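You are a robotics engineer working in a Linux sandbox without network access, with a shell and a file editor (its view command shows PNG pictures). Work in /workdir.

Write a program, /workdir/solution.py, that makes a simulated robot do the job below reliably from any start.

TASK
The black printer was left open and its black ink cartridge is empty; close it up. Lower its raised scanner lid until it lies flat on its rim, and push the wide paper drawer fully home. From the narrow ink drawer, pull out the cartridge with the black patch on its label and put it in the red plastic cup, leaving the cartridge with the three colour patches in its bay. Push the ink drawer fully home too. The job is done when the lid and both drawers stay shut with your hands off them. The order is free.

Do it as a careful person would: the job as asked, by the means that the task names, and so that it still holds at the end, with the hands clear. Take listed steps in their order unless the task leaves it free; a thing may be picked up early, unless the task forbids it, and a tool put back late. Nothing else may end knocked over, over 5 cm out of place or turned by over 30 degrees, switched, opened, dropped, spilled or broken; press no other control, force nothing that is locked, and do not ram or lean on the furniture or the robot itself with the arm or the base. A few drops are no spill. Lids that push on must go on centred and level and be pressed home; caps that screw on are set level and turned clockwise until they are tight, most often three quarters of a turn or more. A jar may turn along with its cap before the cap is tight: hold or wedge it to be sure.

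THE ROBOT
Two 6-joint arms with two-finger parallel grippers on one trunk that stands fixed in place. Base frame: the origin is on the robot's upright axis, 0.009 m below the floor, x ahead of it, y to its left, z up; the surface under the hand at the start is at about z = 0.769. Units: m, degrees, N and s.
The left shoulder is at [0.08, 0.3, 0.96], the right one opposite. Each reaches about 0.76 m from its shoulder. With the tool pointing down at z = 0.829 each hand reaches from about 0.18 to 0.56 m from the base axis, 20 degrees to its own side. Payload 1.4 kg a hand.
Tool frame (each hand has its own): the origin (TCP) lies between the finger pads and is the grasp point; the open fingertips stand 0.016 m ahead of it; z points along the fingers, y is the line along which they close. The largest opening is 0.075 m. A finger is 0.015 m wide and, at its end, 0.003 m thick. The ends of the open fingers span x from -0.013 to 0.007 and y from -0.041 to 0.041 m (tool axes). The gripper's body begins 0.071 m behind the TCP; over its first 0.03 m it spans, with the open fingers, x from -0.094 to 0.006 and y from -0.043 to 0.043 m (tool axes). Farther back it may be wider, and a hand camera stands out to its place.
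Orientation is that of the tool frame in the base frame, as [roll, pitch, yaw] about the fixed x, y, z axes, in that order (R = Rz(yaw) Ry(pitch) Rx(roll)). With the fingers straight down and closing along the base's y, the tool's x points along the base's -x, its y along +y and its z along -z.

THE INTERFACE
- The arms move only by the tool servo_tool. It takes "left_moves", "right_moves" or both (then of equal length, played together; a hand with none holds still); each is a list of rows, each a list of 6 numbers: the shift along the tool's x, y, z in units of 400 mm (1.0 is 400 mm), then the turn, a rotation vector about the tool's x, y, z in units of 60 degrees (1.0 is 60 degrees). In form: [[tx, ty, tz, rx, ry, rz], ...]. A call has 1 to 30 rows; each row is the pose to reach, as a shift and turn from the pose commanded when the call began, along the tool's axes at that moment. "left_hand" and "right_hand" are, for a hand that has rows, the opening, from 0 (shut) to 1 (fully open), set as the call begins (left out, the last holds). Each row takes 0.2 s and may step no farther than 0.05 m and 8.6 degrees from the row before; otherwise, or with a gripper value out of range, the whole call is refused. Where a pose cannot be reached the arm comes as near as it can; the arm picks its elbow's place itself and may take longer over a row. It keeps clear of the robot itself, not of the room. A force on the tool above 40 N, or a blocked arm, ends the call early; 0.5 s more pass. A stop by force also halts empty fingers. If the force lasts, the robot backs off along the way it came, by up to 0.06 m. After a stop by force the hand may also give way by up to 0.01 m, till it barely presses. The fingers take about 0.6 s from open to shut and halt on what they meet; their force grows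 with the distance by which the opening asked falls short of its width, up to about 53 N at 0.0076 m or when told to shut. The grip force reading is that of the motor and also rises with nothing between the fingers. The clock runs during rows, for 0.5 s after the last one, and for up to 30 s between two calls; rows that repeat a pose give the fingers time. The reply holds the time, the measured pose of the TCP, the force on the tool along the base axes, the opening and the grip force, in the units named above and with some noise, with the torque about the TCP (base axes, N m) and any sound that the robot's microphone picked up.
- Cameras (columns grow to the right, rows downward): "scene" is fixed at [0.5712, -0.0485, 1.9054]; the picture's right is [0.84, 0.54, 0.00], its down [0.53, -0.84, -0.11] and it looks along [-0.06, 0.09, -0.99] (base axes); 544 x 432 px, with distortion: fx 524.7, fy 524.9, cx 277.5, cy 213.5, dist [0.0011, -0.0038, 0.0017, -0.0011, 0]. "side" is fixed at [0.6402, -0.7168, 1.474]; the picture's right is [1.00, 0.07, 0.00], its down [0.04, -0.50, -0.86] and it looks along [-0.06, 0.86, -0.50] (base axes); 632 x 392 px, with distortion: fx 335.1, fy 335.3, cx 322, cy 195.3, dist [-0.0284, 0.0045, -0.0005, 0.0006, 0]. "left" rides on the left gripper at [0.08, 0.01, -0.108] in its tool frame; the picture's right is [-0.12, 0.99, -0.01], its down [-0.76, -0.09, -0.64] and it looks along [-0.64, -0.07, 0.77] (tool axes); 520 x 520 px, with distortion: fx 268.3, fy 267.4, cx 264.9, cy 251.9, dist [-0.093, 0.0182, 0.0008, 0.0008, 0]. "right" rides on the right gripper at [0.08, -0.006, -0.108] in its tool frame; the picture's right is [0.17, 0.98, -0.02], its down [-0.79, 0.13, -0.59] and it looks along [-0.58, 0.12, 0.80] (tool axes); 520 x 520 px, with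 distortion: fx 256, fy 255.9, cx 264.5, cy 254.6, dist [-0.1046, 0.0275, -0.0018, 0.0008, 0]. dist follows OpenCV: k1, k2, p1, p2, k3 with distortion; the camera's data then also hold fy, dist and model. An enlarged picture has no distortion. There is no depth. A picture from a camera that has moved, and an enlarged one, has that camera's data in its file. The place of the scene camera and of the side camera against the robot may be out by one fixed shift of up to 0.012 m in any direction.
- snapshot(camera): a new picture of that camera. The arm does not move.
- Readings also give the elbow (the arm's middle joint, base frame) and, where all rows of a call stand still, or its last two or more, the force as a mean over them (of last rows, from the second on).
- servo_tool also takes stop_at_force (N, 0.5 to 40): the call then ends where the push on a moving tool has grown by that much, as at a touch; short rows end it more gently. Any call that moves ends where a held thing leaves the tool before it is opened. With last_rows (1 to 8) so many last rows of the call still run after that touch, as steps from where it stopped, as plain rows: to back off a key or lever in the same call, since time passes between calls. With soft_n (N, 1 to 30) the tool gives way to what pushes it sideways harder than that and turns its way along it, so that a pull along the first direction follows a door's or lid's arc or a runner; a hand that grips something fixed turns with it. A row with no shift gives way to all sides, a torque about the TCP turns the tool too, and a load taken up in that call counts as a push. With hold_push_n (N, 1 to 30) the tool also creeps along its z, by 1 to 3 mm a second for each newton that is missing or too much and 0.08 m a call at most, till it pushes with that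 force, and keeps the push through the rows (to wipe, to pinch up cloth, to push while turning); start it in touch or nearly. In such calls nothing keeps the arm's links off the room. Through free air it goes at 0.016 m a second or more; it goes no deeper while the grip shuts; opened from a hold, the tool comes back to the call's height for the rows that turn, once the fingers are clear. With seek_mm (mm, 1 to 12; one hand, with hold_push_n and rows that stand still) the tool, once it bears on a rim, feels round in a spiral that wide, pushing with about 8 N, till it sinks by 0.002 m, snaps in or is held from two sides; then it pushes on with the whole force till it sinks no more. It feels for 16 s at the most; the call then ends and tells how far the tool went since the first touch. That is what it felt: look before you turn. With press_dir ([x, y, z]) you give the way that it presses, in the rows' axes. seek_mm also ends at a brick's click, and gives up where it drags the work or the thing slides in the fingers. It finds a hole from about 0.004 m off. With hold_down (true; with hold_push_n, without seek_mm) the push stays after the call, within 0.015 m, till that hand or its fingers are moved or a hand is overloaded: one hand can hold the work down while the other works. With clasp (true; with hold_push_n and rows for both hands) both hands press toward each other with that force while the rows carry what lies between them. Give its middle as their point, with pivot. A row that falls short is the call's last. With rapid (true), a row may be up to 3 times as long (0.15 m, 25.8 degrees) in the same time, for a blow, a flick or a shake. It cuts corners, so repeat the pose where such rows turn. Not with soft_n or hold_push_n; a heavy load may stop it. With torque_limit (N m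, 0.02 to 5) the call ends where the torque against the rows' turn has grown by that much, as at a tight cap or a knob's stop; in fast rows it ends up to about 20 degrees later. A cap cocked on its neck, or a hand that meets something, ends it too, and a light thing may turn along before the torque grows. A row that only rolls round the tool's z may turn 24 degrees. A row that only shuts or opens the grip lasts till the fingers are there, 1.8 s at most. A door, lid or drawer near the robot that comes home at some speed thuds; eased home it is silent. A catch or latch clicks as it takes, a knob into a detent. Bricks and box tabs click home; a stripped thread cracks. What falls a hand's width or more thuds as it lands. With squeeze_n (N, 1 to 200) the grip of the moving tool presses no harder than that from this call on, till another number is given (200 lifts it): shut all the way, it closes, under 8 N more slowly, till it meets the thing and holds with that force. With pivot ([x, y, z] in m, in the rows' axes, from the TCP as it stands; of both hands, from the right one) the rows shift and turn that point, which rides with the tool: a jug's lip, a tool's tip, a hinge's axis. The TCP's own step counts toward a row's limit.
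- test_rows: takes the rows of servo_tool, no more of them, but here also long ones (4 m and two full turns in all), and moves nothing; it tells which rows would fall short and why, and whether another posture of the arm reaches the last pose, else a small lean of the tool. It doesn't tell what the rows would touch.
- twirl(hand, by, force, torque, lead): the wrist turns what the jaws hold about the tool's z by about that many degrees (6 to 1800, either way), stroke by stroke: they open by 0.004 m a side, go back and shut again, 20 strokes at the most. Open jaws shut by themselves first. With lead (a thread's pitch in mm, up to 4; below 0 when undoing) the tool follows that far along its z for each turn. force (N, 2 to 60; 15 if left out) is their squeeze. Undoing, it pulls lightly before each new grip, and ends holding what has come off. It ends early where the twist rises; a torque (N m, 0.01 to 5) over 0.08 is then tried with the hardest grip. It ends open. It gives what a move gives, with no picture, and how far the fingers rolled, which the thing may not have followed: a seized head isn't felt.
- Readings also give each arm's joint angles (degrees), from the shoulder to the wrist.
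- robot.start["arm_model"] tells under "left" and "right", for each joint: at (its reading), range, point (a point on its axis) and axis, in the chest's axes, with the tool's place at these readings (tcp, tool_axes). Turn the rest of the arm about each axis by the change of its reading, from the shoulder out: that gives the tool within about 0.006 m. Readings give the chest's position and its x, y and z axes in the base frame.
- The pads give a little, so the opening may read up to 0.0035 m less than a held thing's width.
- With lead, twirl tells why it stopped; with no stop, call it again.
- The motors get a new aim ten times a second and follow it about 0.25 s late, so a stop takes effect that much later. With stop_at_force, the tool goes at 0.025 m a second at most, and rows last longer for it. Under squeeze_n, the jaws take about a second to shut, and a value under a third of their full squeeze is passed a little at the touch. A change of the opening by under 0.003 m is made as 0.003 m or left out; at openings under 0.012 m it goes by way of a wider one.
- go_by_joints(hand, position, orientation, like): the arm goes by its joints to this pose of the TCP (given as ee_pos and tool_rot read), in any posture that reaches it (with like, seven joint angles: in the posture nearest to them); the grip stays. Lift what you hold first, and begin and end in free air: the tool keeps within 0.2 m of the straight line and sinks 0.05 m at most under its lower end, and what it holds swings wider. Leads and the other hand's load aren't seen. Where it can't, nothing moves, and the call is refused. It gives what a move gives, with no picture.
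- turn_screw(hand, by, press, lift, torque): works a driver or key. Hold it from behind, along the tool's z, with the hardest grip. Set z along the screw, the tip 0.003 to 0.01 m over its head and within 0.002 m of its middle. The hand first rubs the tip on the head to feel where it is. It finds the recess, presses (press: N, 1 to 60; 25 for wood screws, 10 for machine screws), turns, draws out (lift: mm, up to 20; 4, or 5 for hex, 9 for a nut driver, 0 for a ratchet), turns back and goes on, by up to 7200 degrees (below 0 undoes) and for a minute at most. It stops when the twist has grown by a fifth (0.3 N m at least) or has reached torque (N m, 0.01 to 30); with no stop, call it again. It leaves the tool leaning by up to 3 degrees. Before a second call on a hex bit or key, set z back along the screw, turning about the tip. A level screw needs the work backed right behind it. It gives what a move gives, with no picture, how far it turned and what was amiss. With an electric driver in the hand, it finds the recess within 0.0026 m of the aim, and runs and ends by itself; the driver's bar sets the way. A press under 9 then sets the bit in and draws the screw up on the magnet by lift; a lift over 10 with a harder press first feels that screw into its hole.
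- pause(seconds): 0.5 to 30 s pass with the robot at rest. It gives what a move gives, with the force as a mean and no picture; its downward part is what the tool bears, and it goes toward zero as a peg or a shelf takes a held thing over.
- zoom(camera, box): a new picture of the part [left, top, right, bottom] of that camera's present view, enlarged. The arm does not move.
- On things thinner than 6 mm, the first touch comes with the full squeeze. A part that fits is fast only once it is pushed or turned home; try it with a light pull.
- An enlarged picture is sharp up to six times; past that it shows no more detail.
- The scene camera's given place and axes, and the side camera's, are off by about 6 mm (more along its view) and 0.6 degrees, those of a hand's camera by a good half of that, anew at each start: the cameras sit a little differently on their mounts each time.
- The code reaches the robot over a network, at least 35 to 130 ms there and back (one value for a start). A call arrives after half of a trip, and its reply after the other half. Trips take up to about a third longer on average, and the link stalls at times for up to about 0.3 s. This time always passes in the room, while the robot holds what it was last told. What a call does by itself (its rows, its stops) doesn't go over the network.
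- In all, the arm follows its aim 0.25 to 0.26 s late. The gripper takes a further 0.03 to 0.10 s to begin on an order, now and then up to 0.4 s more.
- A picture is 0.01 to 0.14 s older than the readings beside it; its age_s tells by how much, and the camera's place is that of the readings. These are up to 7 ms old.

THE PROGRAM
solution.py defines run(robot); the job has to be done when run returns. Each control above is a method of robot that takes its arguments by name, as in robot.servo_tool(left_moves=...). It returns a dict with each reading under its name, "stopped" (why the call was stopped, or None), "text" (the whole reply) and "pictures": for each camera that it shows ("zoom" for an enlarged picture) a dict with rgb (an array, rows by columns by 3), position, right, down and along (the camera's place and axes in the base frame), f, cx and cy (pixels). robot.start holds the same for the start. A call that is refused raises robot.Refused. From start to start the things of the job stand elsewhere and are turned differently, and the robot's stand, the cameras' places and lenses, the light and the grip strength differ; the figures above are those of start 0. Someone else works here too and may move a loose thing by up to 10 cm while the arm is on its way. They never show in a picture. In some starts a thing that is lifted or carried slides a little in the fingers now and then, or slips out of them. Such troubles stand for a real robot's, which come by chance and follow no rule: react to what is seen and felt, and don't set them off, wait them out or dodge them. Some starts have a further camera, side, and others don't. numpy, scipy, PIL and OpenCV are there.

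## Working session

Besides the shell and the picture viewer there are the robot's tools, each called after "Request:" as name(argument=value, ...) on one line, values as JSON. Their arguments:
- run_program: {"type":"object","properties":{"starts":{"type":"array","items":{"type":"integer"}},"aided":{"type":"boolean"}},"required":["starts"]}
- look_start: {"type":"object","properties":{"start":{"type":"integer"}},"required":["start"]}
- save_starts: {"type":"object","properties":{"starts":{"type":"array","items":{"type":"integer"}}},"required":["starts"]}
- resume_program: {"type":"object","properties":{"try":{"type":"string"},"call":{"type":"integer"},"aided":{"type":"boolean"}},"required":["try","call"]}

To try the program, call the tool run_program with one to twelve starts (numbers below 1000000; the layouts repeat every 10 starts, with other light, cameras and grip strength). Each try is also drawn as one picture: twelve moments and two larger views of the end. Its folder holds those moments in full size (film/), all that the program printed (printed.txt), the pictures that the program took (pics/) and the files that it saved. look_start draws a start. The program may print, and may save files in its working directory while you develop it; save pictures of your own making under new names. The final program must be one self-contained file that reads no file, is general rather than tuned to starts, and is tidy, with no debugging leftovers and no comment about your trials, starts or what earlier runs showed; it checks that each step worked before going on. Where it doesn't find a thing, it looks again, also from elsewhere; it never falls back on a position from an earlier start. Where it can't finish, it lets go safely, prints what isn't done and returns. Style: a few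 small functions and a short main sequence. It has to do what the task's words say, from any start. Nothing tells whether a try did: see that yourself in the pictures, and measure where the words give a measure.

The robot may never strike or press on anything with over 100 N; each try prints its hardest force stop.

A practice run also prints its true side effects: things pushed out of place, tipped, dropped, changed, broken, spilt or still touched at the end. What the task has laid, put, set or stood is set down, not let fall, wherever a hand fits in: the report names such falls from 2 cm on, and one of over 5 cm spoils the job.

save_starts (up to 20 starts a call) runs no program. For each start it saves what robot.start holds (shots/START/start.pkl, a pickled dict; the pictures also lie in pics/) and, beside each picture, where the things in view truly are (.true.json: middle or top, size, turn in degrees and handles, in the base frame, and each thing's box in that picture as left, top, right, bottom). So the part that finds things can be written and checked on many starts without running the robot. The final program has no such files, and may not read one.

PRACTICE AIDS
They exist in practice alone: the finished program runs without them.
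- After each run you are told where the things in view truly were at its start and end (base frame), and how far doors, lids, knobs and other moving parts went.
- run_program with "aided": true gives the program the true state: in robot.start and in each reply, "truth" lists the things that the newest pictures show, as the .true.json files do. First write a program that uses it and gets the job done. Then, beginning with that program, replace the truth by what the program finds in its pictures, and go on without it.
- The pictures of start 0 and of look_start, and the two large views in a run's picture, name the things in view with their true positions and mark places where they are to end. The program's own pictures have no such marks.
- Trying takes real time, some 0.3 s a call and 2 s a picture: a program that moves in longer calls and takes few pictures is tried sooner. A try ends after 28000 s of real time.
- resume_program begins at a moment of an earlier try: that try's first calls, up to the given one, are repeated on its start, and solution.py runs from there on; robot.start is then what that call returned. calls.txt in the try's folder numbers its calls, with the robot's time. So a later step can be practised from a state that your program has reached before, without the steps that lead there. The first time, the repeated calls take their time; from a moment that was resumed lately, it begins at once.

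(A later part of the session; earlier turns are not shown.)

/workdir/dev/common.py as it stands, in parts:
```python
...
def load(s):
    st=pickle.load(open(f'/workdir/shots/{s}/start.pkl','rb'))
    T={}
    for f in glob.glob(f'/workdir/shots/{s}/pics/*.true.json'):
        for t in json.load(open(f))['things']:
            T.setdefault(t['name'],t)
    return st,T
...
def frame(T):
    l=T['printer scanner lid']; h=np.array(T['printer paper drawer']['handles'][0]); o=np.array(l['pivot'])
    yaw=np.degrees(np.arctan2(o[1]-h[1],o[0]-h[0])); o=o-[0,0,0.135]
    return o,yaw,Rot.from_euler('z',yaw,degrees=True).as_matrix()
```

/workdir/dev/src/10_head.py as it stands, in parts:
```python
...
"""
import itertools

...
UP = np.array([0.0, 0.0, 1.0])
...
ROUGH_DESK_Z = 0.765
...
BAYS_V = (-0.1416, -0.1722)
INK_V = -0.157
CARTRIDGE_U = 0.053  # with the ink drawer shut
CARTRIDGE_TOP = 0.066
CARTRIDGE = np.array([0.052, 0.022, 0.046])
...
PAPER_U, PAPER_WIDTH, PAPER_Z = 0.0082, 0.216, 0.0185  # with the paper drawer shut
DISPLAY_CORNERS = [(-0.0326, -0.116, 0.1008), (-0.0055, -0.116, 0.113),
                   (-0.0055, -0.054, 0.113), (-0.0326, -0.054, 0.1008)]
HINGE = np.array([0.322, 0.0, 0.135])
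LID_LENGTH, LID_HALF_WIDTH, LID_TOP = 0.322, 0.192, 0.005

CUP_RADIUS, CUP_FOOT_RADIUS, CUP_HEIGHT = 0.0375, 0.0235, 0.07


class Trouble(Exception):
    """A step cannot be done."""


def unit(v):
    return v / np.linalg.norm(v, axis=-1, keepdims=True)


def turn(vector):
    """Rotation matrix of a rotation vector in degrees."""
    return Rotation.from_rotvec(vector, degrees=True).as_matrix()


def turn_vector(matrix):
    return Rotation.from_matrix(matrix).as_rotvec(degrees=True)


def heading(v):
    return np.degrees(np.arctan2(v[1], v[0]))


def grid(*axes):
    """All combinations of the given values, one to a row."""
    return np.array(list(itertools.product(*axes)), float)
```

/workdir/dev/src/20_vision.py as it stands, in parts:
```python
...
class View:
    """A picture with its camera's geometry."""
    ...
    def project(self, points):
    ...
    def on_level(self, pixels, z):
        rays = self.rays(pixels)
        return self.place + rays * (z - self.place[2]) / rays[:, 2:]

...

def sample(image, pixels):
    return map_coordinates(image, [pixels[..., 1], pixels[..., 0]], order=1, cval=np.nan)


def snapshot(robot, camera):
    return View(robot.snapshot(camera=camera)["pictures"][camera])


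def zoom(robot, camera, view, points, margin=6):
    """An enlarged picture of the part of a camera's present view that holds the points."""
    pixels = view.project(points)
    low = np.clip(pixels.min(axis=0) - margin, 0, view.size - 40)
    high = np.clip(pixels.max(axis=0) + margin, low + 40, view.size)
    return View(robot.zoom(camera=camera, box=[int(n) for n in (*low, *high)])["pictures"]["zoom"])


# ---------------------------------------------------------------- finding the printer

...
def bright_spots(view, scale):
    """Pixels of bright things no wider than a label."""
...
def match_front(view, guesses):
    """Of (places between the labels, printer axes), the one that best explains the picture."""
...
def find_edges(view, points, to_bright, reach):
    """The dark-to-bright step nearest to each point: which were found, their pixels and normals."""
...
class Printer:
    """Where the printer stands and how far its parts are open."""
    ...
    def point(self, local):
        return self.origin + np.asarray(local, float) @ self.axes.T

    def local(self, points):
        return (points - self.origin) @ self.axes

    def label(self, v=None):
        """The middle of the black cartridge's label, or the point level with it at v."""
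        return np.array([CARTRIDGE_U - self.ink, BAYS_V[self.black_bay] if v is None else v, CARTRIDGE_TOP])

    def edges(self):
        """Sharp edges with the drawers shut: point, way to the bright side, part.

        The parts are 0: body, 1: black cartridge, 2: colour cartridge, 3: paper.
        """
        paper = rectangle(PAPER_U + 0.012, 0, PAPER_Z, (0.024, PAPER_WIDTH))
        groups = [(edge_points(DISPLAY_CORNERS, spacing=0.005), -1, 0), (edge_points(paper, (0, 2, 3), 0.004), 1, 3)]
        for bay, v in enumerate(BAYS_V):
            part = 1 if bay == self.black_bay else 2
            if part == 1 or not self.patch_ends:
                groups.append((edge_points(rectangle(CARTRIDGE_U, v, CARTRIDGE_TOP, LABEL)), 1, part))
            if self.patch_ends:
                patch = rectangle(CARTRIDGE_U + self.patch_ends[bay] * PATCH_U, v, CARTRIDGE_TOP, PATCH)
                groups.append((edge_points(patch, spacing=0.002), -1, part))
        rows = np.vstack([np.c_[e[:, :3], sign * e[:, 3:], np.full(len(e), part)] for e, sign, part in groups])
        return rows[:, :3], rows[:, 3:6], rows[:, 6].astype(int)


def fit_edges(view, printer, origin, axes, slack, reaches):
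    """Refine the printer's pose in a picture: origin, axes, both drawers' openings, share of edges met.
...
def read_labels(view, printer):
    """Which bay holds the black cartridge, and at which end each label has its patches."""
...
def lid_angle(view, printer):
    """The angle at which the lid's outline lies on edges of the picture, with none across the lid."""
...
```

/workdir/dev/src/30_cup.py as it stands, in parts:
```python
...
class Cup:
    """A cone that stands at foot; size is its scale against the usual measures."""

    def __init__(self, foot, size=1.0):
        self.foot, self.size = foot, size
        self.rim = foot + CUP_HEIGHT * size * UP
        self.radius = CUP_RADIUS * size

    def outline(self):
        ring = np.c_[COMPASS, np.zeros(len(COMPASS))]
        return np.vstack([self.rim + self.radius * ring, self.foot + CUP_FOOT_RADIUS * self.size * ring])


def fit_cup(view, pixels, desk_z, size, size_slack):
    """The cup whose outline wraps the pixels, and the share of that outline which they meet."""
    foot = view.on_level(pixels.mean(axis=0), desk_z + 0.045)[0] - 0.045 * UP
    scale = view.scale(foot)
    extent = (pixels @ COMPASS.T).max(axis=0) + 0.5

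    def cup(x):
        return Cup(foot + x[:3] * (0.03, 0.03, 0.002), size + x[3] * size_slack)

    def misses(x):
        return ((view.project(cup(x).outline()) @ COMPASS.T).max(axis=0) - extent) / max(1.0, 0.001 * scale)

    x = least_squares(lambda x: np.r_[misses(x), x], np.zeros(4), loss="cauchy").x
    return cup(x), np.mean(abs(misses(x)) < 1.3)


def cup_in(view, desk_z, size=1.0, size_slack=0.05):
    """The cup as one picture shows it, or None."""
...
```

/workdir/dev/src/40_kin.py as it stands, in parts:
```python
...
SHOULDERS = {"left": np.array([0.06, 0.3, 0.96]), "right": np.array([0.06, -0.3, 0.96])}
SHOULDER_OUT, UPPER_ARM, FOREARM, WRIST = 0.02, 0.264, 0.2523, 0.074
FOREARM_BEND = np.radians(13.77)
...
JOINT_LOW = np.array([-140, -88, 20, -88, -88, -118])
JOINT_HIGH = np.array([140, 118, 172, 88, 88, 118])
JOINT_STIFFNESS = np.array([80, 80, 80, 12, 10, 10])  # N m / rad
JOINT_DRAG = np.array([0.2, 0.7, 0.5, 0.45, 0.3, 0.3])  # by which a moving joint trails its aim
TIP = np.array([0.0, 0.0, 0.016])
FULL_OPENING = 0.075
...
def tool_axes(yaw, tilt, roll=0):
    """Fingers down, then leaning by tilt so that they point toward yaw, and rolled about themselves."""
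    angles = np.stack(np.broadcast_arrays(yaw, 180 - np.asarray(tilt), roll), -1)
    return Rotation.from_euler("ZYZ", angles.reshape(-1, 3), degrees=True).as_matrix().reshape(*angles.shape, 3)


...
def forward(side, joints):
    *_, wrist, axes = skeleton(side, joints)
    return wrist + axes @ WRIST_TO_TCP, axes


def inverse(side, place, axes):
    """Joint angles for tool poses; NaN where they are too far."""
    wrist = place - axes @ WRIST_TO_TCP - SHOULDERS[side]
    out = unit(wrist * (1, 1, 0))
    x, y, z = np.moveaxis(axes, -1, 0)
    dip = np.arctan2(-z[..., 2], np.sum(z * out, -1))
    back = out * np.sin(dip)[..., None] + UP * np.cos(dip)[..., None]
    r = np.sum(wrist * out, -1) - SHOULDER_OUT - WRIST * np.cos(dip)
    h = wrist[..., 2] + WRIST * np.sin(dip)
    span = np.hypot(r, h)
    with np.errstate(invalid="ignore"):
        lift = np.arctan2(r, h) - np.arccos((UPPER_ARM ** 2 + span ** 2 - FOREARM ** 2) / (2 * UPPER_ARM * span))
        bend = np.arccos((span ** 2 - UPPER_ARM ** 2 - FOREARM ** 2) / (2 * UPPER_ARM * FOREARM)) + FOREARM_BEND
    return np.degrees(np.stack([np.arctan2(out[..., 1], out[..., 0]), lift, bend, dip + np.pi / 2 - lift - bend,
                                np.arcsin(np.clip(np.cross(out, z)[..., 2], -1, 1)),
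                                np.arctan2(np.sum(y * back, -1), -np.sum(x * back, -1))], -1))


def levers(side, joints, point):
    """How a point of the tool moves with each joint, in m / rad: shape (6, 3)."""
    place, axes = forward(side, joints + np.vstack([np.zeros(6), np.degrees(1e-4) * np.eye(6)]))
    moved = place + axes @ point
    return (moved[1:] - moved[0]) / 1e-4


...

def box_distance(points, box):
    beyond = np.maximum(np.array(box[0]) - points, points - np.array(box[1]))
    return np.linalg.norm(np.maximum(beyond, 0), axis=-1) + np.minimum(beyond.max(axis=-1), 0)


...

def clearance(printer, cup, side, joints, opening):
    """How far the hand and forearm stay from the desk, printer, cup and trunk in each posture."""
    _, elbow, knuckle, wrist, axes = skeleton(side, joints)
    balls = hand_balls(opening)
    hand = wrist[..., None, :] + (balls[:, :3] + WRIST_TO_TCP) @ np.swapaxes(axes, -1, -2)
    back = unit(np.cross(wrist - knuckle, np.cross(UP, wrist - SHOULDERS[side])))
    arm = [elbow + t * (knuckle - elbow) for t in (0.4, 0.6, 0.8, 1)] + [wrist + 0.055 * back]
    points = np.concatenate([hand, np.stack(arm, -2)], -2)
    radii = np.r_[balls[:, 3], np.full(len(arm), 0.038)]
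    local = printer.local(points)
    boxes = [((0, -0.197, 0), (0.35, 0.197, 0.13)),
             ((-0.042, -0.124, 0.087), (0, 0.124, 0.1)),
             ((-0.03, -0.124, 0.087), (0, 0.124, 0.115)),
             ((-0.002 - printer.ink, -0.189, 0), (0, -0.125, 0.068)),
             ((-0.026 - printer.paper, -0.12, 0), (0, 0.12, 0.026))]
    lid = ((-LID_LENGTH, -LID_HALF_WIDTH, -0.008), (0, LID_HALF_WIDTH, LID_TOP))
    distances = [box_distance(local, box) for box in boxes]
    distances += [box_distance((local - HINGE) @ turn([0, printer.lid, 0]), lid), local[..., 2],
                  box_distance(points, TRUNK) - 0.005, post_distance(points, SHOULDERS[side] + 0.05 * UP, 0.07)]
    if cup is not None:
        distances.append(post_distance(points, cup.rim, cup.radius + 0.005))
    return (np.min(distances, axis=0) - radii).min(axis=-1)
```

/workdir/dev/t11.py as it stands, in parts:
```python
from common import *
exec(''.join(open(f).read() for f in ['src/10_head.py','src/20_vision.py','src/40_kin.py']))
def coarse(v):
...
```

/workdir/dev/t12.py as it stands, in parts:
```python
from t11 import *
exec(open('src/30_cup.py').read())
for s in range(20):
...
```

```bash
cd /workdir/dev; python3 - <<'E'
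import re
s=open('src/30_cup.py').read()
s=s.replace('''    """A cone that stands at foot; size is its scale against the usual measures."""''','''    """A cone that stands at foot; size is its width against the usual one."""''')
s=s.replace("foot + CUP_HEIGHT * size * UP","foot + CUP_HEIGHT * UP").replace(".max(axis=0) + 0.5\n",".max(axis=0)\n")
open('src/30_cup.py','w').write(s)

s=open('src/10_head.py').read()
s=s.replace("import itertools","import copy\nimport itertools").replace("0.0375, 0.0235, 0.07","0.038, 0.0235, 0.069").replace("-0.054, 0.1","-0.0505, 0.1")
open('src/10_head.py','w').write(s)

s=open('src/20_vision.py').read()
a=s.index("def snapshot(robot"); b=s.index("# ---------------------------------------------------------------- finding the printer")
s=s[:a]+'''def take_picture(robot, camera, box=None):
    """The robot's reply and its picture, enlarged if a box is given."""
    reply = robot.snapshot(camera=camera) if box is None else robot.zoom(camera=camera, box=box)
    return reply, View(reply["pictures"][camera if box is None else "zoom"])


'''+s[b:]
s=s.replace('''0.02)


def sample''','''0.02)

    def box(self, points):
        """The part of the picture that holds the points."""
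        pixels = self.project(points)
        low = np.clip(pixels.min(axis=0) - 6, 0, self.size - 40)
        return [int(n) for n in (*low, *np.clip(pixels.max(axis=0) + 6, low + 40, self.size))]


def sample''')
s=s.replace('''    def edges(self):''','''    def gap(self, part):
        """How far the fingertip has to go to shut "ink", "paper" or "lid"."""
        return np.radians(self.lid) * LID_REACH if part == "lid" else getattr(self, part)

    def with_gap(self, part, gap):
        changed = copy.copy(self)
        setattr(changed, part, np.degrees(gap / LID_REACH) if part == "lid" else gap)
        return changed

    def push_spot(self, part, v, gap):
        """Where the fingertip bears on a part that is open by gap, and the way that it pushes."""
        if part == "lid":
            lid_axes = turn([0, np.degrees(gap / LID_REACH), 0])
            spot, way = HINGE + lid_axes @ (-LID_REACH, 0, LID_TOP), -lid_axes[:, 2]
        else:
            spot, way = np.array(DRAWER_FRONTS[part]) - (gap, 0, 0), (1, 0, 0)
        return self.point(spot + np.multiply.outer(v, (0, 1, 0))), self.axes @ way

    def edges(self):''')
s+='''

def printer_in(view):
    """The printer, roughly, as a fixed camera shows it."""
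    label_z = ROUGH_DESK_Z + CARTRIDGE_TOP
    places = view.on_level(bright_spots(view, view.scale(view.on_level(view.centre, label_z)[0])), label_z)
    middle, axes, gap = match_front(view, [(places, turn(UP * yaw)) for yaw in range(-111, 112, 3)])
    printer = Printer(None, axes, INK_TRAVEL, PAPER_U - (CARTRIDGE_U - INK_TRAVEL) - gap)
    printer.origin = middle - axes @ printer.label(INK_V)
    return printer


def printer_near(view, printer):
    """The printer's origin and axes, roughly, in a hand's picture whose pose is some degrees out."""
    sight = printer.point(printer.label(INK_V)) - view.place
    rays = view.rays(bright_spots(view, view.scale(view.place + sight)))
    rays = np.vstack([unit(sight), rays[rays @ unit(sight) > np.cos(np.radians(20))]])
    swing = turn(np.degrees(np.cross(unit(sight), rays)) / 2)
    guesses = [(view.place + rays * np.linalg.norm(sight) * stretch, swing @ turn(unit(sight) * roll) @ printer.axes)
               for stretch, roll in grid((0.86, 0.93, 1, 1.07, 1.15), range(-9, 10, 3))]
    middle, axes, _ = match_front(view, guesses)
    return middle - axes @ printer.label(INK_V), axes


def camera_shift(view, place, axes, opening):
    """How far a hand's camera sits from its given place (tool axes), by its fingers' outline; or None."""
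    rows = []
    for side, (i, count) in itertools.product((1, -1), ((0, 3), (2, 12), (3, 10))):
        a, b = (FINGER_OUTLINE[i:i + 2] + (0, opening / 2, 0)) * (1, side, 1)
        rows += [(p, unit(b - a), np.cross((side, 0, 0), unit(b - a))) for p in np.linspace(a, b, count + 2)[1:-1]]
    points, along, outward = np.swapaxes(rows, 0, 1) @ axes.T
    shift, scale = np.zeros(3), view.scale(place)
    for reach in (0.009, 0.005, 0.003, 0.0015):
        at = place + points - shift
        found, pixels, normals = find_edges(view, (at, at + 1e-3 * along), outward, reach * scale)

        def misses(shift):
            return np.sum((view.project(place + points - shift) - pixels) * normals, axis=1)

        shift = 0.01 * least_squares(lambda y: np.r_[misses(0.01 * y) * found, y], shift / 0.01,
                                     loss="cauchy", f_scale=0.3 * reach * scale).x
    return shift @ axes if np.mean(found & (abs(misses(shift)) < 0.7)) > 0.8 else None
'''
open('src/20_vision.py','w').write(s)

s=open('src/10_head.py').read()
s=s.replace("INK_V = -0.157\n","INK_V, INK_TRAVEL = -0.157, 0.096\n")
s=s.replace("\n\nCUP_RADIUS",'''
LID_REACH = 0.3  # from the hinge to where the lid is pressed
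DRAWER_FRONTS = {"ink": (-0.002, 0.0, 0.058), "paper": (-0.011, 0.0, 0.016)}
PUSH_STRIPS_V = {"ink": [(-0.168, -0.156)], "paper": [(-0.102, -0.09), (0.09, 0.102)], "lid": [(-0.16, 0.16)]}

CUP_RADIUS''')
s=s.replace('''

class Trouble''','''
# A finger's outer edge on the camera's side, in the tool frame, with the hand shut.
FINGER_OUTLINE = np.array([(0.0065, 0.0005, 0.016), (0.0065, 0.003, 0.016), (0.0065, 0.0036, 0.013),
                           (0.0065, 0.0079, -0.0116), (0.0065, 0.0182, -0.036)])


class Trouble''',1).replace("0.069\n\n\n# A","0.069\n\n# A")
open('src/10_head.py','w').write(s)

s=open('src/40_kin.py').read()
a=s.index("    span = np.hypot(r, h)"); b=s.index("    return np.degrees(np.stack([np.arctan2(out")
s=s[:a]+'''    span = np.clip(np.hypot(r, h), 0.02, UPPER_ARM + FOREARM - 1e-6)
    lift = np.arctan2(r, h) - np.arccos((UPPER_ARM ** 2 + span ** 2 - FOREARM ** 2) / (2 * UPPER_ARM * span))
    bend = np.arccos((span ** 2 - UPPER_ARM ** 2 - FOREARM ** 2) / (2 * UPPER_ARM * FOREARM)) + FOREARM_BEND
    bend = bend - 5 * abs(np.hypot(r, h) - span)
'''+s[b:]
s=s.replace("Joint angles for tool poses; NaN where they are too far.","Joint angles for tool poses; where these are too far, the elbow's angle is out of its range.")
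a=s.index("def levers("); b=s.index("def box_distance")
s=s[:a]+'''def fingertip(side, joints):
    place, axes = forward(side, joints)
    return place + axes @ TIP


def reach_for(side, tip, axes):
    return inverse(side, tip - axes @ TIP, axes)


def give(side, joints, force):
    """By how many degrees the joints give when the fingertip pushes with a force."""
    tips = fingertip(side, joints[..., None, :] + np.vstack([np.zeros(6), np.degrees(1e-4) * np.eye(6)]))
    return np.degrees((tips[..., 1:, :] - tips[..., :1, :]) @ force / 1e-4 / JOINT_STIFFNESS)


def joint_room(joints):
    """Degrees left to the nearest joint's end; negative for a pose out of reach."""
    return np.minimum(joints - JOINT_LOW, JOINT_HIGH - joints).min(axis=-1)


def hand_balls(opening, tips=False, load=False):
    """Balls (x, y, z, radius) in the tool frame that cover the hand, and if asked its tips and a held cartridge."""
    balls = [(0.088, y, -0.116, 0.02) for y in (-0.01, 0.01)] + [(x, 0, -0.122, 0.012) for x in (0.01, 0.035, 0.06)]
    balls += [(-0.044, 0, z, 0.032) for z in (-0.11, -0.14, -0.167)]
    balls += [(x, y, -0.088, 0.012) for x, y in grid((-0.083, -0.044, -0.005), (-0.034, 0, 0.034))]
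    sections = [(-0.014, -0.03), (-0.029, -0.043), (-0.044, -0.06), (-0.056, -0.08), (-0.066, -0.096)]
    for z, back in sections + tips * [(0.016, -0.003), (0.001, -0.016)]:
        outside = opening / 2 + np.interp(z, (-0.05, -0.012, 0.016), (0.024, 0.008, 0.003))
        balls += [(x, y, z, 0) for x, y in grid((back, back / 2, 0.007), (-outside, outside))]
    return np.array(balls + load * [(x, 0, z, 0.016) for x, z in ((0.017, 0.03), (0, 0.052), (-0.018, 0.037))])


'''+s[b:]
s=s.replace("def clearance(printer, cup, side, joints, opening):","def clearance(printer, cup, side, joints, balls):").replace("    balls = hand_balls(opening)\n","")
s=s.replace('''    distances = [box_distance(local, box) for box in boxes]
''','''    other_arm = SHOULDERS[side] * (1, -1, 1) + np.array([(-0.16, -0.07, 0.05), (0.3, 0.07, 0.36)])
    distances = [box_distance(local, box) for box in boxes] + [box_distance(points, other_arm)]
''').replace("the desk, printer, cup and trunk in","the desk, printer, cup and robot in")
s+='''

def strain(printer, cup, side, joints, balls):
    """How cramped each posture is: near 0 with room to spare, over 1 where it will not do."""
    tight = -clearance(printer, cup, side, joints, balls) / 0.01, (2 - joint_room(joints)) / 8
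    return sum(np.exp(np.minimum(t, 0)) + 3 * np.maximum(t, 0) for t in tight)


def plan(cost, low, high):
    """The least cost and its parameters between low and high, by a narrowing random search."""
    low, high = np.array(low, float), np.array(high, float)
    random = np.random.default_rng(0)
    tries = random.uniform(low, high, (120 * len(low), len(low)))
    for spread in (0.15, 0.1, 0.06, 0.03, 0.015, 0):
        costs = cost(tries)
        best = tries[np.argsort(costs)[:10]]
        noise = random.normal(0, spread, (4 * len(low), *best.shape)) * (high - low)
        tries = np.vstack([best, *np.clip(best + noise, low, high)])
    return costs.min(), best[0]
'''
open('src/40_kin.py','w').write(s)
E
cat > src/50_arm.py <<'E'


# ---------------------------------------------------------------- moving

PARK = np.array([0.0, -30.0, 120.0, 45.0, 0.0, 0.0])


def in_steps(side, waypoints, speed):
    """Postures after the first waypoint, one for each row of a move at a speed in m/s."""
    path = []
    for start, end in zip(waypoints, waypoints[1:]):
        place, axes = forward(side, np.linspace(start, end, 21))
        shift = np.linalg.norm(np.diff(place, axis=0), axis=1).max()
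        angle = np.linalg.norm(turn_vector(axes[1:] @ np.swapaxes(axes[:-1], 1, 2)), axis=1).max()
        path += list(np.linspace(start, end, int(20 * max(shift / 0.2, angle / 36) / speed) + 2)[1:])
    return path


class Arm:
    """One arm, steered in true joint angles through servo_tool."""

    def __init__(self, robot, side):
        self.robot, self.side = robot, side
        self.offsets = np.zeros(6)  # true joint angles less those read
        self.mount = np.zeros(3)  # the camera's true place less the given one
        self.sightings = []
        self.clicked = self.loaded = False
        self.read(robot.start)
        self.restart()

    def read(self, reply):
        axes = Rotation.from_euler("xyz", reply[self.side + "_tool_rot"], degrees=True).as_matrix()
        self.reading = inverse(self.side, np.array(reply[self.side + "_ee_pos"]), axes)
        self.opening = reply[self.side + "_grip_width"]
        self.clicked |= "click" in reply["text"]

    def restart(self):
        """Go on from where the arm stands, as the robot does after a stop."""
        self.goal, self.aim = self.joints(), self.reading
        self.lead, self.trim, self.give = np.zeros((3, 6))  # aimed beyond the goal for friction, sag and push

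    def joints(self):
        return self.reading + self.offsets

    def pose(self):
        return forward(self.side, self.joints())

    def tip(self):
        return fingertip(self.side, self.joints())

    def move(self, waypoints=(), speed=0.18, rest=1, opening=None, push=(0, 0, 0)):
        """Go through postures, ending with a push of the fingertip, then stand still for some rows."""
        goals = in_steps(self.side, [self.goal, *waypoints], speed) or [self.goal]
        aims = [self.aim]
        for goal, extra in zip(goals, np.linspace(self.give, give(self.side, goals[-1], push), len(goals) + 1)[1:]):
            self.lead = np.clip(self.lead + 15 * (goal - self.goal), -JOINT_DRAG, JOINT_DRAG)
            self.goal, self.give = goal, extra
            aims.append(goal - self.offsets + self.lead + self.trim + extra)
        aims = np.array(in_steps(self.side, aims, 0.22) + rest * aims[-1:])
        grip = {} if opening is None else {self.side + "_hand": opening / FULL_OPENING}
        for part in np.split(aims, range(30, len(aims), 30)):
            (from_place, from_axes), (place, axes) = forward(self.side, self.aim), forward(self.side, part)
            rows = np.c_[(place - from_place) @ from_axes / 0.4, turn_vector(from_axes.T @ axes) / 60]
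            reply = self.robot.servo_tool(**{self.side + "_moves": rows.tolist()}, **grip)
            self.read(reply)
            self.aim = part[-1]
            if reply["stopped"] or "out of reach" in reply["text"]:
                self.restart()
                raise Trouble(f"the {self.side} arm was stopped: {reply['stopped'] or 'out of reach'}")

    def settle(self, tolerance, tries=6):
        """Correct the aim until the fingertip is at its goal."""
        for _ in range(tries):
            if np.linalg.norm(fingertip(self.side, self.goal) - self.tip()) < tolerance:
                return
            miss = self.goal - self.joints()
            self.lead = np.clip(self.lead + 4 * miss, -JOINT_DRAG, JOINT_DRAG)
            self.trim = np.clip(self.trim + 0.8 * miss, -2.5, 2.5)
            self.move()

    def slide(self, tip, axes, speed=0.06, **options):
        """Move the fingertip in a straight line."""
        start = fingertip(self.side, self.goal)
        tips = np.linspace(start, tip, int(np.linalg.norm(tip - start) / 0.02) + 2)[1:]
        self.move(reach_for(self.side, tips, axes), speed, **options)

    def view(self, box=None):
        """A picture from this hand, set where its camera is known to be."""
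        reply, view = take_picture(self.robot, self.side, box)
        self.read(reply)
        (read_place, read_axes), (place, axes) = forward(self.side, self.reading), self.pose()
        view.place = place + axes @ ((view.place - read_place) @ read_axes + self.mount)
        view.axes = axes @ read_axes.T @ view.axes
        return view

    def learn(self, place, axes, doubt=0.0):
        """Fit the joints' offsets to a sighting of the hand's true pose and, loosely, to the earlier ones.

        With a doubt about where the sighted things stand, this also gives the shift that they need.
        """
        self.sightings.append([self.reading, place, axes])
        readings, places, turns = map(np.array, zip(*self.sightings))
        slack = np.r_[np.full(len(places) - 1, 0.003), 0.0002][:, None]
        spread = np.r_[OFFSET_SPREAD, doubt, doubt, 1.5 * doubt]

        def misses(y):
            place, axes = forward(self.side, readings + (y * spread)[:6])
            return np.r_[((place - places - (y * spread)[6:]) / slack).ravel(),
                         turn_vector(axes @ np.swapaxes(turns, 1, 2)).ravel() / 0.6, y]

        offsets, shift = np.split(least_squares(misses, np.zeros(9)).x * spread, [6])
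        self.goal, self.offsets = self.goal + offsets - self.offsets, offsets
        return shift


class Room:
    """What is known about the robot and the things on the desk."""

    def __init__(self, robot):
        self.robot = robot
        self.arms = [Arm(robot, side) for side in SHOULDERS]
        self.camera_errors = {name: np.zeros(3) for name in ("scene", "side") if name in robot.start["pictures"]}
        self.printer = self.cup = self.main_camera = None

    def view(self, camera, box=None):
        _, view = take_picture(self.robot, camera, box)
        view.place = view.place + self.camera_errors[camera]
        return view

    def shift(self, by):
        """Correct all that was placed by the main fixed camera."""
        self.camera_errors[self.main_camera] += by
        self.printer.origin = self.printer.origin + by
        self.cup = self.cup and Cup(self.cup.foot + by, self.cup.size)
        for sighting in itertools.chain(*(arm.sightings for arm in self.arms)):
            sighting[1] = sighting[1] + by

    def strain(self, arm, joints, balls):
        return strain(self.printer, self.cup, arm.side, joints, balls)


def travel(room, arm, goal, **options):
    """Move an arm to a posture through free air, after parking the other one."""
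    for other in room.arms:
        if other is not arm and abs(other.goal - PARK).max() > 8:
            other.move(route(room, other, PARK))
    arm.move(route(room, arm, goal), **options)


def route(room, arm, goal):
    """Postures that lead to a goal, with a detour where the straight way comes near to something."""
    balls = hand_balls(arm.opening, tips=True, load=arm.loaded)
    ends = np.array([arm.goal, goal])
    free_at_ends = clearance(room.printer, room.cup, arm.side, ends, balls)[:, None, None]

    def cost(detours):
        via = ends.mean(axis=0) + detours
        path = np.concatenate([np.linspace(end, via, 13)[1:] for end in ends])
        away = np.linalg.norm(fingertip(arm.side, path) - fingertip(arm.side, ends)[:, None, None], axis=-1)
        wanted = np.minimum((free_at_ends - 0.003 + 0.15 * away).min(axis=0), 0.028)
        lack = np.maximum(wanted - clearance(room.printer, room.cup, arm.side, path, balls), 0).max(axis=0)
        return lack / 0.01 + np.maximum(5 - joint_room(via), 0) + np.linalg.norm(detours, axis=-1) / 300

    if cost(np.zeros((1, 6)))[0] < 0.1:
        return [goal]
    least, detour = plan(cost, np.full(6, -45), np.full(6, 45))
    if least > 1.2:
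        raise Trouble(f"the {arm.side} arm has no free way")
    return [ends.mean(axis=0) + detour, goal]
E
cat > src/60_survey.py <<'E'


# ---------------------------------------------------------------- taking stock

def park_and_calibrate(arm):
    """Draw the arm back, and find its camera's place from the fingers against a bright background."""
    arm.move([inverse(arm.side, arm.pose()[0] + (-0.02, 0, 0.08), tool_axes(0, 5))], rest=0)
    for swing, raised in ((0, 30), (0, 55), (25, 45), (-25, 45)):
        arm.move([PARK + (swing, 0, 0, -raised, 0, 0)], rest=3)
        shift = camera_shift(arm.view(), *arm.pose(), arm.opening)
        if shift is not None:
            arm.mount = shift
            break
    arm.move([PARK], opening=GRASP_OPENING)


def fixed_views(room):
    """Pictures from the fixed cameras; if more are asked for, with the parked arms swung out of the way."""
    for swing in (0, 35, -35):
        parked = [arm for arm in room.arms if swing and abs(arm.goal - PARK).max() < 8]
        for arm in parked:
            arm.move([PARK + (0, 0, -15, 0, 0, 0), PARK + (swing, 0, -15, 0, 0, 0)])
        yield from ((camera, room.view(camera)) for camera in room.camera_errors)


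def find_printer(room):
    slack = (0.01, 0.01, 0.01, 0.02)
    for camera, view in fixed_views(room):
        try:
            printer = printer_in(view)
            close = room.view(camera, view.box(printer.point(grid((-0.11, 0.01), (-0.2, 0.13), (0.02, 0.11)))))
            for reaches in ((0.01, 0.006, 0.003), (0.003, 0.001)):
                *fit, met = fit_edges(close, printer, printer.origin, printer.axes, slack, reaches)
                printer.origin, printer.axes, printer.ink, printer.paper = fit
                printer.black_bay, printer.patch_ends = read_labels(close, printer)
        except Trouble:
            continue
        if min(met[1:]) > 0.5:
            printer.lid = lid_angle(view, printer)
            room.printer, room.main_camera = printer, camera
            return
    raise Trouble("the printer is not found")


def find_cup(room):
    desk_z = room.printer.origin[2]
    for camera, view in fixed_views(room):
        cup = cup_in(view, desk_z)
        if cup:
            room.cup = cup_in(room.view(camera, view.box(Cup(cup.foot, 2).outline())), desk_z) or cup
            return
    raise Trouble("the cup is not found")


def sight_printer(room, arm, doubt=0.0):
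    """Learn from the hand's picture of the printer where the hand truly is."""
    printer, view = room.printer, arm.view()
    origin, axes = (printer.origin, printer.axes) if arm.sightings else printer_near(view, printer)
    slack = (0.05, 1.5 if arm.sightings else 10, 0.001, 0.001)
    origin, axes, ink, _, met = fit_edges(view, printer, origin, axes, slack, (0.008, 0.005, 0.003, 0.001))
    if min(met[1:3]) < 0.45 or max(met[0], met[3]) < 0.45:
        raise Trouble(f"the {arm.side} hand does not see the printer")
    printer.ink = ink
    place, tool = arm.pose()
    room.shift(arm.learn(printer.point((place - origin) @ axes), printer.axes @ axes.T @ tool, doubt))


def plan_look(room, arm, target, roll=0):
    """Cost and posture in which the hand's camera sees a point clear of the fingers."""
    yaw = heading(room.printer.axes[:, 0])

    def posture(x):
        axes = tool_axes(yaw + x[..., 0], x[..., 1], roll + x[..., 2])
        return inverse(arm.side, target - axes @ HAND_CAMERA - x[..., 3:] * (axes @ CLEAR_SIGHT), axes)

    def cost(x):
        unusual = np.sum(((x - (0, 32, 0, 0.22)) / (90, 40, 60, 0.2)) ** 2, axis=1)
        return 4 * room.strain(arm, posture(x), hand_balls(arm.opening, tips=True) + (0, 0, 0, 0.01)) + unusual

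    least, best = plan(cost, (-45, 15, -20, 0.19), (45, 50, 20, 0.32))
    return least, posture(best)


def survey(room):
    """Let each arm that gets near enough see the printer from some sides, to learn its errors."""
    for arm, roll in itertools.product(room.arms, (0, 50, -50)):
        cost, posture = plan_look(room, arm, room.printer.point(room.printer.label(-0.11)), roll)
        if cost < 1.5:
            travel(room, arm, posture, rest=3)
            try:
                sight_printer(room, arm, doubt=0.0 if arm is room.arms[1] and room.arms[0].sightings else 0.009)
            except Trouble:
                continue
    if not any(arm.sightings for arm in room.arms):
        raise Trouble("neither hand sees the printer")
E
cat > src/70_push.py <<'E'


# ---------------------------------------------------------------- shutting the lid and drawers

LEAD_IN = {"ink": 0.022, "paper": 0.018, "lid": 0.03}
MOST_PUSH = 30


def push_posture(printer, side, part, x, gap):
    """The posture that pushes a part at a gap; x holds v, the tool's angles at home and their change till open."""
    angles = x[..., 1:4] + np.clip(gap / max(printer.gap(part), 0.05), 0, 1) * x[..., 4:7]
    axes = tool_axes(heading(printer.axes[:, 0]) + angles[..., 0], angles[..., 1], angles[..., 2])
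    return reach_for(side, printer.push_spot(part, x[..., 0], gap)[0], axes)


def plan_push(room, arm, part, strip):
    """Cost and parameters of the easiest way for an arm to shut a part with its closed fingers."""
    printer, full = room.printer, room.printer.gap(part)
    way = printer.push_spot(part, 0, 0)[1]
    ahead = 0.02 if part == "lid" else 0.005  # the pushed part itself may come this much nearer

    def cost(x):
        strains = []
        for gap in (full + LEAD_IN[part], full, full / 2, 0):
            joints = push_posture(printer, arm.side, part, x, gap)
            state = printer.with_gap(part, np.clip(gap - ahead, 0, full))
            strains.append(strain(state, room.cup, arm.side, joints, hand_balls(0)))
        pressing = give(arm.side, joints, 20 * way)
        return (np.max(strains, axis=0) + np.maximum(3 - joint_room(joints + pressing), 0) / 20
                + np.sum((pressing / 70) ** 2, axis=1) + np.sum((x[:, 4:] / 130) ** 2, axis=1) + (x[:, 3] / 600) ** 2)

    return plan(cost, (strip[0], -60, 10, -140, -30, -35, -35), (strip[1], 60, 75, 140, 30, 35, 35))


def press_home(printer, arm, part, x):
    """Follow a part with the fingertip, pushing as hard as it resists, until it clicks. Gives the gap left."""
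    gaps = np.arange(-0.04, printer.gap(part) + 0.08, 0.01)
    spots, ways = map(np.array, zip(*(printer.push_spot(part, x[0], gap) for gap in gaps)))
    asked, force = printer.gap(part) + LEAD_IN[part], 0.0
    for _ in range(80):
        gap = np.interp(0, np.sum((arm.tip() - spots) * ways, axis=1), gaps)
        arm.clicked &= gap < 0.02
        if arm.clicked or force == MOST_PUSH or gap < -0.015:
            break
        way = printer.push_spot(part, 0, gap)[1]
        softness = (fingertip(arm.side, arm.joints() + give(arm.side, arm.joints(), way)) - arm.tip()) @ way
        force = np.clip(force + np.clip(0.8 * (gap - asked) / softness, -10, 2.5), 0, MOST_PUSH)
        near_an_end = gap < 0.035 or gap > printer.gap(part) - 0.01
        asked = gap - (0.007 if near_an_end else 0.018)
        arm.move([push_posture(printer, arm.side, part, x, asked)], 0.02 if near_an_end else 0.05, push=force * way)
    return gap


def shut(room, part):
    """Push "ink", "paper" or "lid" home and back off."""
    options = [(*plan_push(room, arm, part, strip), arm)
               for arm in room.arms if arm.sightings for strip in PUSH_STRIPS_V[part]]
    cost, x, arm = min(options, key=lambda option: option[0])
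    if cost > 1.6:
        raise Trouble("no arm reaches it")
    printer = room.printer
    travel(room, arm, push_posture(printer, arm.side, part, x, printer.gap(part) + LEAD_IN[part]), speed=0.12, opening=0)
    arm.settle(0.002)
    gap = press_home(printer, arm, part, x)
    latched = arm.clicked
    room.printer = printer.with_gap(part, 0 if latched else max(gap, 0))
    arm.move([push_posture(printer, arm.side, part, x, gap + back) for back in (0, 0.035)], 0.06)
    if not latched:
        raise Trouble("it did not click home")
E
cat > src/80_cartridge.py <<'E'


# ---------------------------------------------------------------- the cartridge

GRASP_TILT, GRASP_OPENING = 40, 0.031
GRASP_SPOT = np.array([-0.012, 0.0, -0.011])  # the fingertips' middle, from the middle of the label


def bay_grasp(printer, height=0.0):
    """Fingertip and tool axes at a height over the grasp, with one finger in the gap between the cartridges."""
    aside = np.sign(BAYS_V[printer.black_bay] - INK_V) * 0.0022
    return (printer.point(printer.label() + GRASP_SPOT + (0, aside, height)),
            tool_axes(heading(printer.axes[:, 0]), GRASP_TILT))


def over_cup(cup, yaw, height):
    """Fingertip and tool axes that hold the cartridge's underside at a height over the middle of the cup's rim."""
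    spot = turn(np.multiply.outer(yaw, UP)) @ GRASP_SPOT
    return cup.rim + spot + (CARTRIDGE[2] + height) * UP, tool_axes(yaw, GRASP_TILT)


def plan_cup(room, arm):
    """Cost and heading of the easiest way for an arm to hold the cartridge into the cup."""
    def cost(x):
        postures = [reach_for(arm.side, *over_cup(room.cup, x[:, 0], height)) for height in (0.05, -0.04)]
        return strain(room.printer, None, arm.side, np.array(postures), hand_balls(0.03)).max(axis=0) \
            + (postures[1][:, 4] / 150) ** 2

    least, (yaw,) = plan(cost, [-150], [150])
    return least, yaw


def choose_arm(room):
    def cost(arm):
        postures = np.array([reach_for(arm.side, *bay_grasp(room.printer, height)) for height in (0, 0.07)])
        return room.strain(arm, postures, hand_balls(GRASP_OPENING)).max() + plan_cup(room, arm)[0]

    return min((arm for arm in room.arms if arm.sightings), key=cost)


def check_hold(arm):
    arm.loaded = abs(arm.opening - CARTRIDGE[1]) < 0.005
    if not arm.loaded:
        raise Trouble("the cartridge is not between the fingers")


def pull_cartridge(room, arm):
    """Grip the black cartridge across its width and draw it up out of its bay."""
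    printer = room.printer
    travel(room, arm, reach_for(arm.side, *bay_grasp(printer, 0.075)), opening=GRASP_OPENING)
    for height in (0.055, 0.03):
        arm.slide(*bay_grasp(printer, height), rest=2)
        arm.settle(0.002)
        sight_printer(room, arm)
    for height in (0.019, 0.009, 0):
        arm.slide(*bay_grasp(printer, height), 0.03)
        arm.settle(0.0008)
    arm.move(opening=0, rest=3)
    check_hold(arm)
    for height in np.arange(0.008, 0.075, 0.008):
        arm.slide(*bay_grasp(printer, height), 0.03)
    check_hold(arm)


def put_in_cup(room, arm):
    _, yaw = plan_cup(room, arm)
    travel(room, arm, reach_for(arm.side, *over_cup(room.cup, yaw, 0.05)), speed=0.1, rest=3)
    arm.settle(0.003)
    check_hold(arm)
    room.cup = cup_in(arm.view(), room.printer.origin[2], room.cup.size, 0.01)
    arm.slide(*over_cup(room.cup, yaw, 0.012))
    arm.settle(0.0015)
    for height in np.arange(0.002, -0.06, -0.008):
        arm.slide(*over_cup(room.cup, yaw, height), 0.03)
        if arm.tip()[2] > over_cup(room.cup, yaw, height)[0][2] + 0.005:
            break
    arm.move([arm.joints()], opening=0.034, rest=3)
    arm.loaded = False
    arm.slide(*over_cup(room.cup, yaw, 0.02))
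E
cat > src/90_run.py <<'E'


def run(robot):
    room = Room(robot)
    for arm in room.arms:
        park_and_calibrate(arm)
    find_printer(room)
    find_cup(room)
    survey(room)
    arm = choose_arm(room)
    try:
        pull_cartridge(room, arm)
        put_in_cup(room, arm)
    except Trouble as trouble:
        print(trouble)
    for part in ("ink", "paper", "lid"):
        try:
            shut(room, part)
        except Trouble as trouble:
            print(part, trouble)
    for arm in room.arms:
        travel(room, arm, PARK)
E
sed -i 's/^TIP = np.array/OFFSET_SPREAD = np.array([1.0, 1.0, 1.0, 2.5, 2.5, 2.5])  # by which a joint'"'"'s reading may be out\nHAND_CAMERA, CLEAR_SIGHT = np.array([0.082, 0.0, -0.107]), np.array([-0.21, 0.0, 0.978])\nTIP = np.array/' src/40_kin.py
cat > dbg.py <<'E'


import pickle as _pk, contextlib as _cl, sys as _sys, time as _time, traceback as _tb
np.set_printoptions(precision=4,suppress=True,linewidth=200)
LOG=[]; _S={'T':{},'room':None,'n':0}
def truth_printer(T):
    l=T['printer scanner lid']; h=np.array(T['printer paper drawer']['handles'][0]); o=np.array(l['pivot'])
    Q=turn(UP*heading(o-h)); pr=Printer(o-Q@HINGE,Q,T['printer ink drawer']['now'],T['printer paper drawer']['now']); pr.lid=l['now']
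    return pr
def _f(v,k=1,d=1): return '['+' '.join('%.*f'%(d,x*k) for x in np.ravel(v))+']'
def _log(*a): print(*a,file=_S['out'],flush=True)
class _Spy:
    def __init__(s,r): s.r=r; s.start=r.start; s.Refused=r.Refused; s.note(r.start)
    def note(s,rep):
        for t in rep.get('truth') or []: _S['T'][t['name']]=t
        _S['rep']=rep
        for l in rep['text'].split('\n'):
            if 'heard' in l: _log('   ',l)
        if rep['stopped'] or 'out of reach' in rep['text']: _log('   STOP',rep['stopped'],[l for l in rep['text'].split('\n') if not l.startswith(('left_','right_','chest','clock'))])
    def __getattr__(s,n):
        def f(**k):
            rep=getattr(s.r,n)(**k); _S['n']+=1; s.note(rep); return rep
        return f
def _wrap(owner,name,after):
    g=getattr(owner,name) if owner else globals()[name]
    def f(*a,**k):
        who=_sys._getframe(1).f_code.co_name
        if who in('slide','travel'): who=_sys._getframe(2).f_code.co_name+'/'+who
        r=g(*a,**k); after(who,r,*a,**k); return r
    setattr(owner,name,f) if owner else globals().__setitem__(name,f)
def _mv(who,r,arm,*a,**k):
    pr=_S['room'].printer; T=_S['T']; s='%d %s %s'%(_S['n'],arm.side[0],who)
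    if pr: s+=' tip%s err%s'%(_f(pr.local(arm.tip()),1e3),_f((arm.tip()-fingertip(arm.side,arm.goal))@pr.axes,1e3))
    s+=' dq%s op%.1f'%(_f(arm.aim-arm.reading-arm.give,1,2),arm.opening*1e3)
    if 'push' in k: s+=' F%.1f'%np.linalg.norm(k['push'])
    if pr: s+=' ft'+_f(np.array(_S['rep'][arm.side+'_ft_force'])@pr.axes,1,0)
    if T:
        tp=_S.setdefault('tp',truth_printer(T)); c=T['black ink cartridge']
        t=' | i%.1f p%.1f l%.1f c%s t%s cup%s pr%s'%(T['printer ink drawer']['now']*1e3,T['printer paper drawer']['now']*1e3,T['printer scanner lid']['now'],_f(tp.local(np.array(c['centre'])),1e3,0),c.get('tilt'),_f(tp.local(np.array(T['plastic cup']['centre'])),1e3,0),_f(truth_printer(T).origin-tp.origin,1e3,0))
        if t!=_S.get('t'): s+=t
        _S['t']=t
    _log(s)
def _vw(who,v,o,*a,**k):
    v2=copy.copy(v); v2.white=None; v2.rgb=v.rgb.round().astype(np.uint8); room=_S['room']
    LOG.append(dict(who=who,view=v2.__dict__,n=_S['n'],printer=room.printer and copy.deepcopy(room.printer.__dict__),cup=room.cup and dict(room.cup.__dict__),T=copy.deepcopy(_S['T']),pose=o.pose() if isinstance(o,Arm) else None,opening=getattr(o,'opening',None),cam=getattr(o,'side',None) or a[0]))
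    _log('  view',len(LOG)-1,who,LOG[-1]['cam'])
_wrap(Arm,'move',_mv); _wrap(Arm,'view',_vw); _wrap(Room,'view',_vw)
_learn=Arm.learn
def _l(arm,place,axes,*a,**k):
    p,R=arm.pose(); r=_learn(arm,place,axes,*a,**k); Q=_S['room'].printer.axes
    _log('  learn surprise',_f((place-p)@Q,1e3),_f(turn_vector(axes@R.T)@Q),'offs',_f(arm.offsets),'shift',_f(r,1e3)); return r
Arm.learn=_l
_wrap(None,'fit_edges',lambda w,r,*a,**k:_log('  fit',_f(r[2:4],1e3),_f(r[4],1,2)))
_wrap(None,'camera_shift',lambda w,r,*a,**k:_log('  mount',r is not None and _f(r,1e3)))
_wrap(None,'lid_angle',lambda w,r,*a,**k:_log('  lid',r))
_wrap(None,'cup_in',lambda w,r,*a,**k:_log('  cup',r and (_f(_S['room'].printer.local(r.foot),1e3),round(r.size,3))))
_wrap(None,'plan',lambda w,r,*a,**k:_log('  plan',w,'%.2f'%r[0],_f(r[1],1,2)))
_wrap(Room,'__init__',lambda w,r,room,*a:_S.__setitem__('room',room))
_run=run
def run(robot):
    _S['out']=open('out.txt','w'); t=_time.process_time()
    try: _run(_Spy(robot))
    except Exception: _log(_tb.format_exc()); print('CRASH',_tb.format_exc()[-300:])
    _log('cpu',_time.process_time()-t); _pk.dump(LOG,open('log.pkl','wb'))
E
cat > mk.sh <<'E'
cd /workdir/dev; cat src/*.py > lib.py; cat lib.py dbg.py > ../solution.py; python3 -m py_compile ../solution.py; wc -l lib.py
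E
sh mk.sh
cat > t13.py <<'E'
from common import *
from lib import *
import lib,types,time
def world(s):
    st,T=load(s); o,yaw,Q=frame(T); pr=Printer(o+Q@[-0.322,0,0],Q,T['printer ink drawer']['now'],0.08); pr.lid=T['printer scanner lid']['now']+1.5
    room=Room(types.SimpleNamespace(start=st)); room.printer=pr; room.cup=Cup(np.array(T['plastic cup']['centre'])-[0,0,0.034])
    for a in room.arms: a.goal=PARK; a.opening=0.031
    return room
if __name__=='__main__':
 for s in range(10):
    room=world(s); print('---',s); t=time.time()
    for a in room.arms:
        L=[plan_look(room,a,room.printer.point(room.printer.label(-0.11)),r)[0] for r in(0,50,-50)]
        if min(L)<1.5: a.sightings=[1]
        P=np.array([reach_for(a.side,*bay_grasp(room.printer,h)) for h in(0,0.07)])
        print(a.side,'look',np.round(L,2),'grasp',room.strain(a,P,hand_balls(0.031)).round(2),'cup',np.round(plan_cup(room,a),2))
    for part in('ink','paper','lid'):
        o=sorted([(*plan_push(room,a,part,st),a.side) for a in room.arms if a.sightings for st in PUSH_STRIPS_V[part]],key=lambda o:o[0])
        print(' ',part,o[0][2],round(o[0][0],2),o[0][1].round(2),[round(float(x[0]),2) for x in o[1:]]); room.printer=room.printer.with_gap(part,0)
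    print(round(time.time()-t))
E
python3 t13.py
```

```text
1001 lib.py
--- 0
left look [0.07 0.07 0.03] grasp [0.59 0.04] cup [ 10.94 -45.  ]
right look [0.18 0.07 0.17] grasp [0.68 4.39] cup [ 0.   10.82]
  ink left 0.1 [-0.17 -2.9  75.   79.62 -2.98  2.66 -2.59] [0.13]
  paper left 0.29 [-0.09  0.79 56.94 89.45  0.66 -2.91  2.31] [0.32, 0.33, 7.47]
  lid left 0.33 [ 0.11 -1.6  40.76 89.75 -2.82 16.17 -0.84] [0.63]
3
--- 1
left look [0.03 0.03 0.03] grasp [0.58 0.01] cup [  9.18 -93.93]
right look [0.09 0.05 0.1 ] grasp [0.58 0.01] cup [ 0.06 43.34]
  ink left 0.11 [-0.17 -1.43 72.22 78.47 -6.25 -3.43 -1.98] [0.14]
  paper left 0.29 [-0.1  -0.43 56.28 90.43 -0.   -3.03  9.18] [0.29, 0.32, 0.86]
  lid left 0.19 [ 0.09  1.04 24.66 68.53 -7.89 18.59  8.13] [0.33]
3
--- 2
left look [0.03 0.03 0.02] grasp [0.58 0.01] cup [  0.45 -94.18]
right look [0.12 0.07 0.16] grasp [0.59 0.04] cup [ 0.09 77.64]
  ink left 0.11 [-0.16 -0.35 74.78 79.16  3.77 -5.69  1.92] [0.15]
  paper left 0.31 [ -0.09   0.04  57.22  88.67  -2.02 -13.63   5.57] [0.31, 0.31, 6.27]
  lid left 0.26 [ 0.03 -2.25 41.23  5.6  -1.54 16.52 -4.4 ] [0.35]
3
--- 3
left look [0.05 0.05 0.04] grasp [0.58 0.01] cup [  0.01 -73.43]
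right look [0.04 0.03 0.04] grasp [0.58 0.01] cup [ 0.08 91.15]
  ink left 0.16 [ -0.17  -6.97  65.76  79.57   6.05 -21.14 -10.75] [0.2]
  paper left 0.3 [ -0.09  -5.02  58.45  91.49 -10.8   -1.94  -2.05] [0.31, 0.32, 0.35]
  lid left 0.15 [ 0.12  7.38 25.06  3.47 -7.86 20.82  1.02] [0.2]
3
--- 4
left look [0.06 0.06 0.03] grasp [0.59 0.03] cup [  0.01 -48.2 ]
right look [0.09 0.04 0.1 ] grasp [0.58 0.02] cup [ 0.01 19.33]
  ink left 0.14 [ -0.16  -3.27  69.48  61.02   7.53 -11.57  -7.77] [0.18]
  paper left 0.29 [-0.09  0.79 56.94 89.45  0.66 -2.91  2.31] [0.3, 0.33, 1.31]
  lid left 0.36 [ 0.12 -1.97 34.44 79.35 -2.61 23.38  8.65] [0.39]
3
--- 5
left look [0.03 0.04 0.06] grasp [0.65 0.03] cup [ 0.08 47.44]
right look [56.94 55.73 58.63] grasp [33.52 27.43] cup [ 4.63 91.17]
  ink left 0.24 [ -0.16   4.35  52.11  96.19   4.94 -16.1    2.1 ] []
  paper left 0.46 [ -0.1   36.37  48.42 129.07   1.24 -12.8   11.11] [0.48]
  lid left 0.16 [ -0.03 -11.52  25.39  -1.27   2.54  14.51  -0.87] []
2
--- 6
left look [0.08 0.07 0.03] grasp [0.59 0.07] cup [ 12.65 -46.73]
right look [0.14 0.05 0.15] grasp [0.6  0.11] cup [0.   7.61]
  ink left 0.11 [-0.16 -0.17 75.   79.93 -3.19 -0.07  7.79] [0.13]
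  paper left 0.3 [-0.1  -0.25 56.49 89.02 -7.02  1.84  1.67] [0.32, 0.32, 7.14]
  lid left 0.61 [  0.13  -3.28  63.77 -77.04   6.92   5.05 -12.29] [0.67]
3
--- 7
left look [0.04 0.04 0.03] grasp [0.58 0.01] cup [  1.12 -45.53]
right look [0.12 0.05 0.13] grasp [0.58 0.03] cup [ 0.   17.36]
  ink left 0.1 [-0.17 -1.46 74.83 77.98 -1.12 -2.09 -3.17] [0.13]
  paper left 0.29 [-0.1  -0.43 56.28 90.43 -0.   -3.03  9.18] [0.3, 0.33, 1.4]
  lid left 0.28 [  0.1   -6.53  25.63 -76.76   8.99  24.3   -2.93] [0.53]
3
--- 8
left look [0.03 0.03 0.06] grasp [0.66 0.05] cup [  0.06 -40.59]
right look [67.77 66.54 67.8 ] grasp [33.71 23.95] cup [ 3.35 80.05]
  ink left 0.23 [ -0.17  13.21  55.72 113.59  -3.1  -15.39  -2.48] []
  paper left 0.41 [  0.1   -3.09  53.17 -95.16  -5.52 -25.96   3.19] [0.5]
  lid left 0.15 [-0.08 -8.02 31.55  0.99  4.4   8.43 -2.54] []
2
--- 9
left look [0.04 0.02 0.04] grasp [0.58 0.  ] cup [  0.  -64.1]
right look [0.43 0.32 0.58] grasp [10.88 12.56] cup [ 0.06 69.81]
  ink left 0.13 [-0.17 -2.96 71.93 73.84 -3.07 -3.95 -0.64] [0.21]
  paper left 0.29 [ -0.09   0.22  56.96 -90.29  -3.63  -2.27   2.94] [0.4, 0.42, 13.18]
  lid right 0.24 [-0.16 56.92 37.72  4.58  0.63 17.71 -6.54] [0.32]
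3
```

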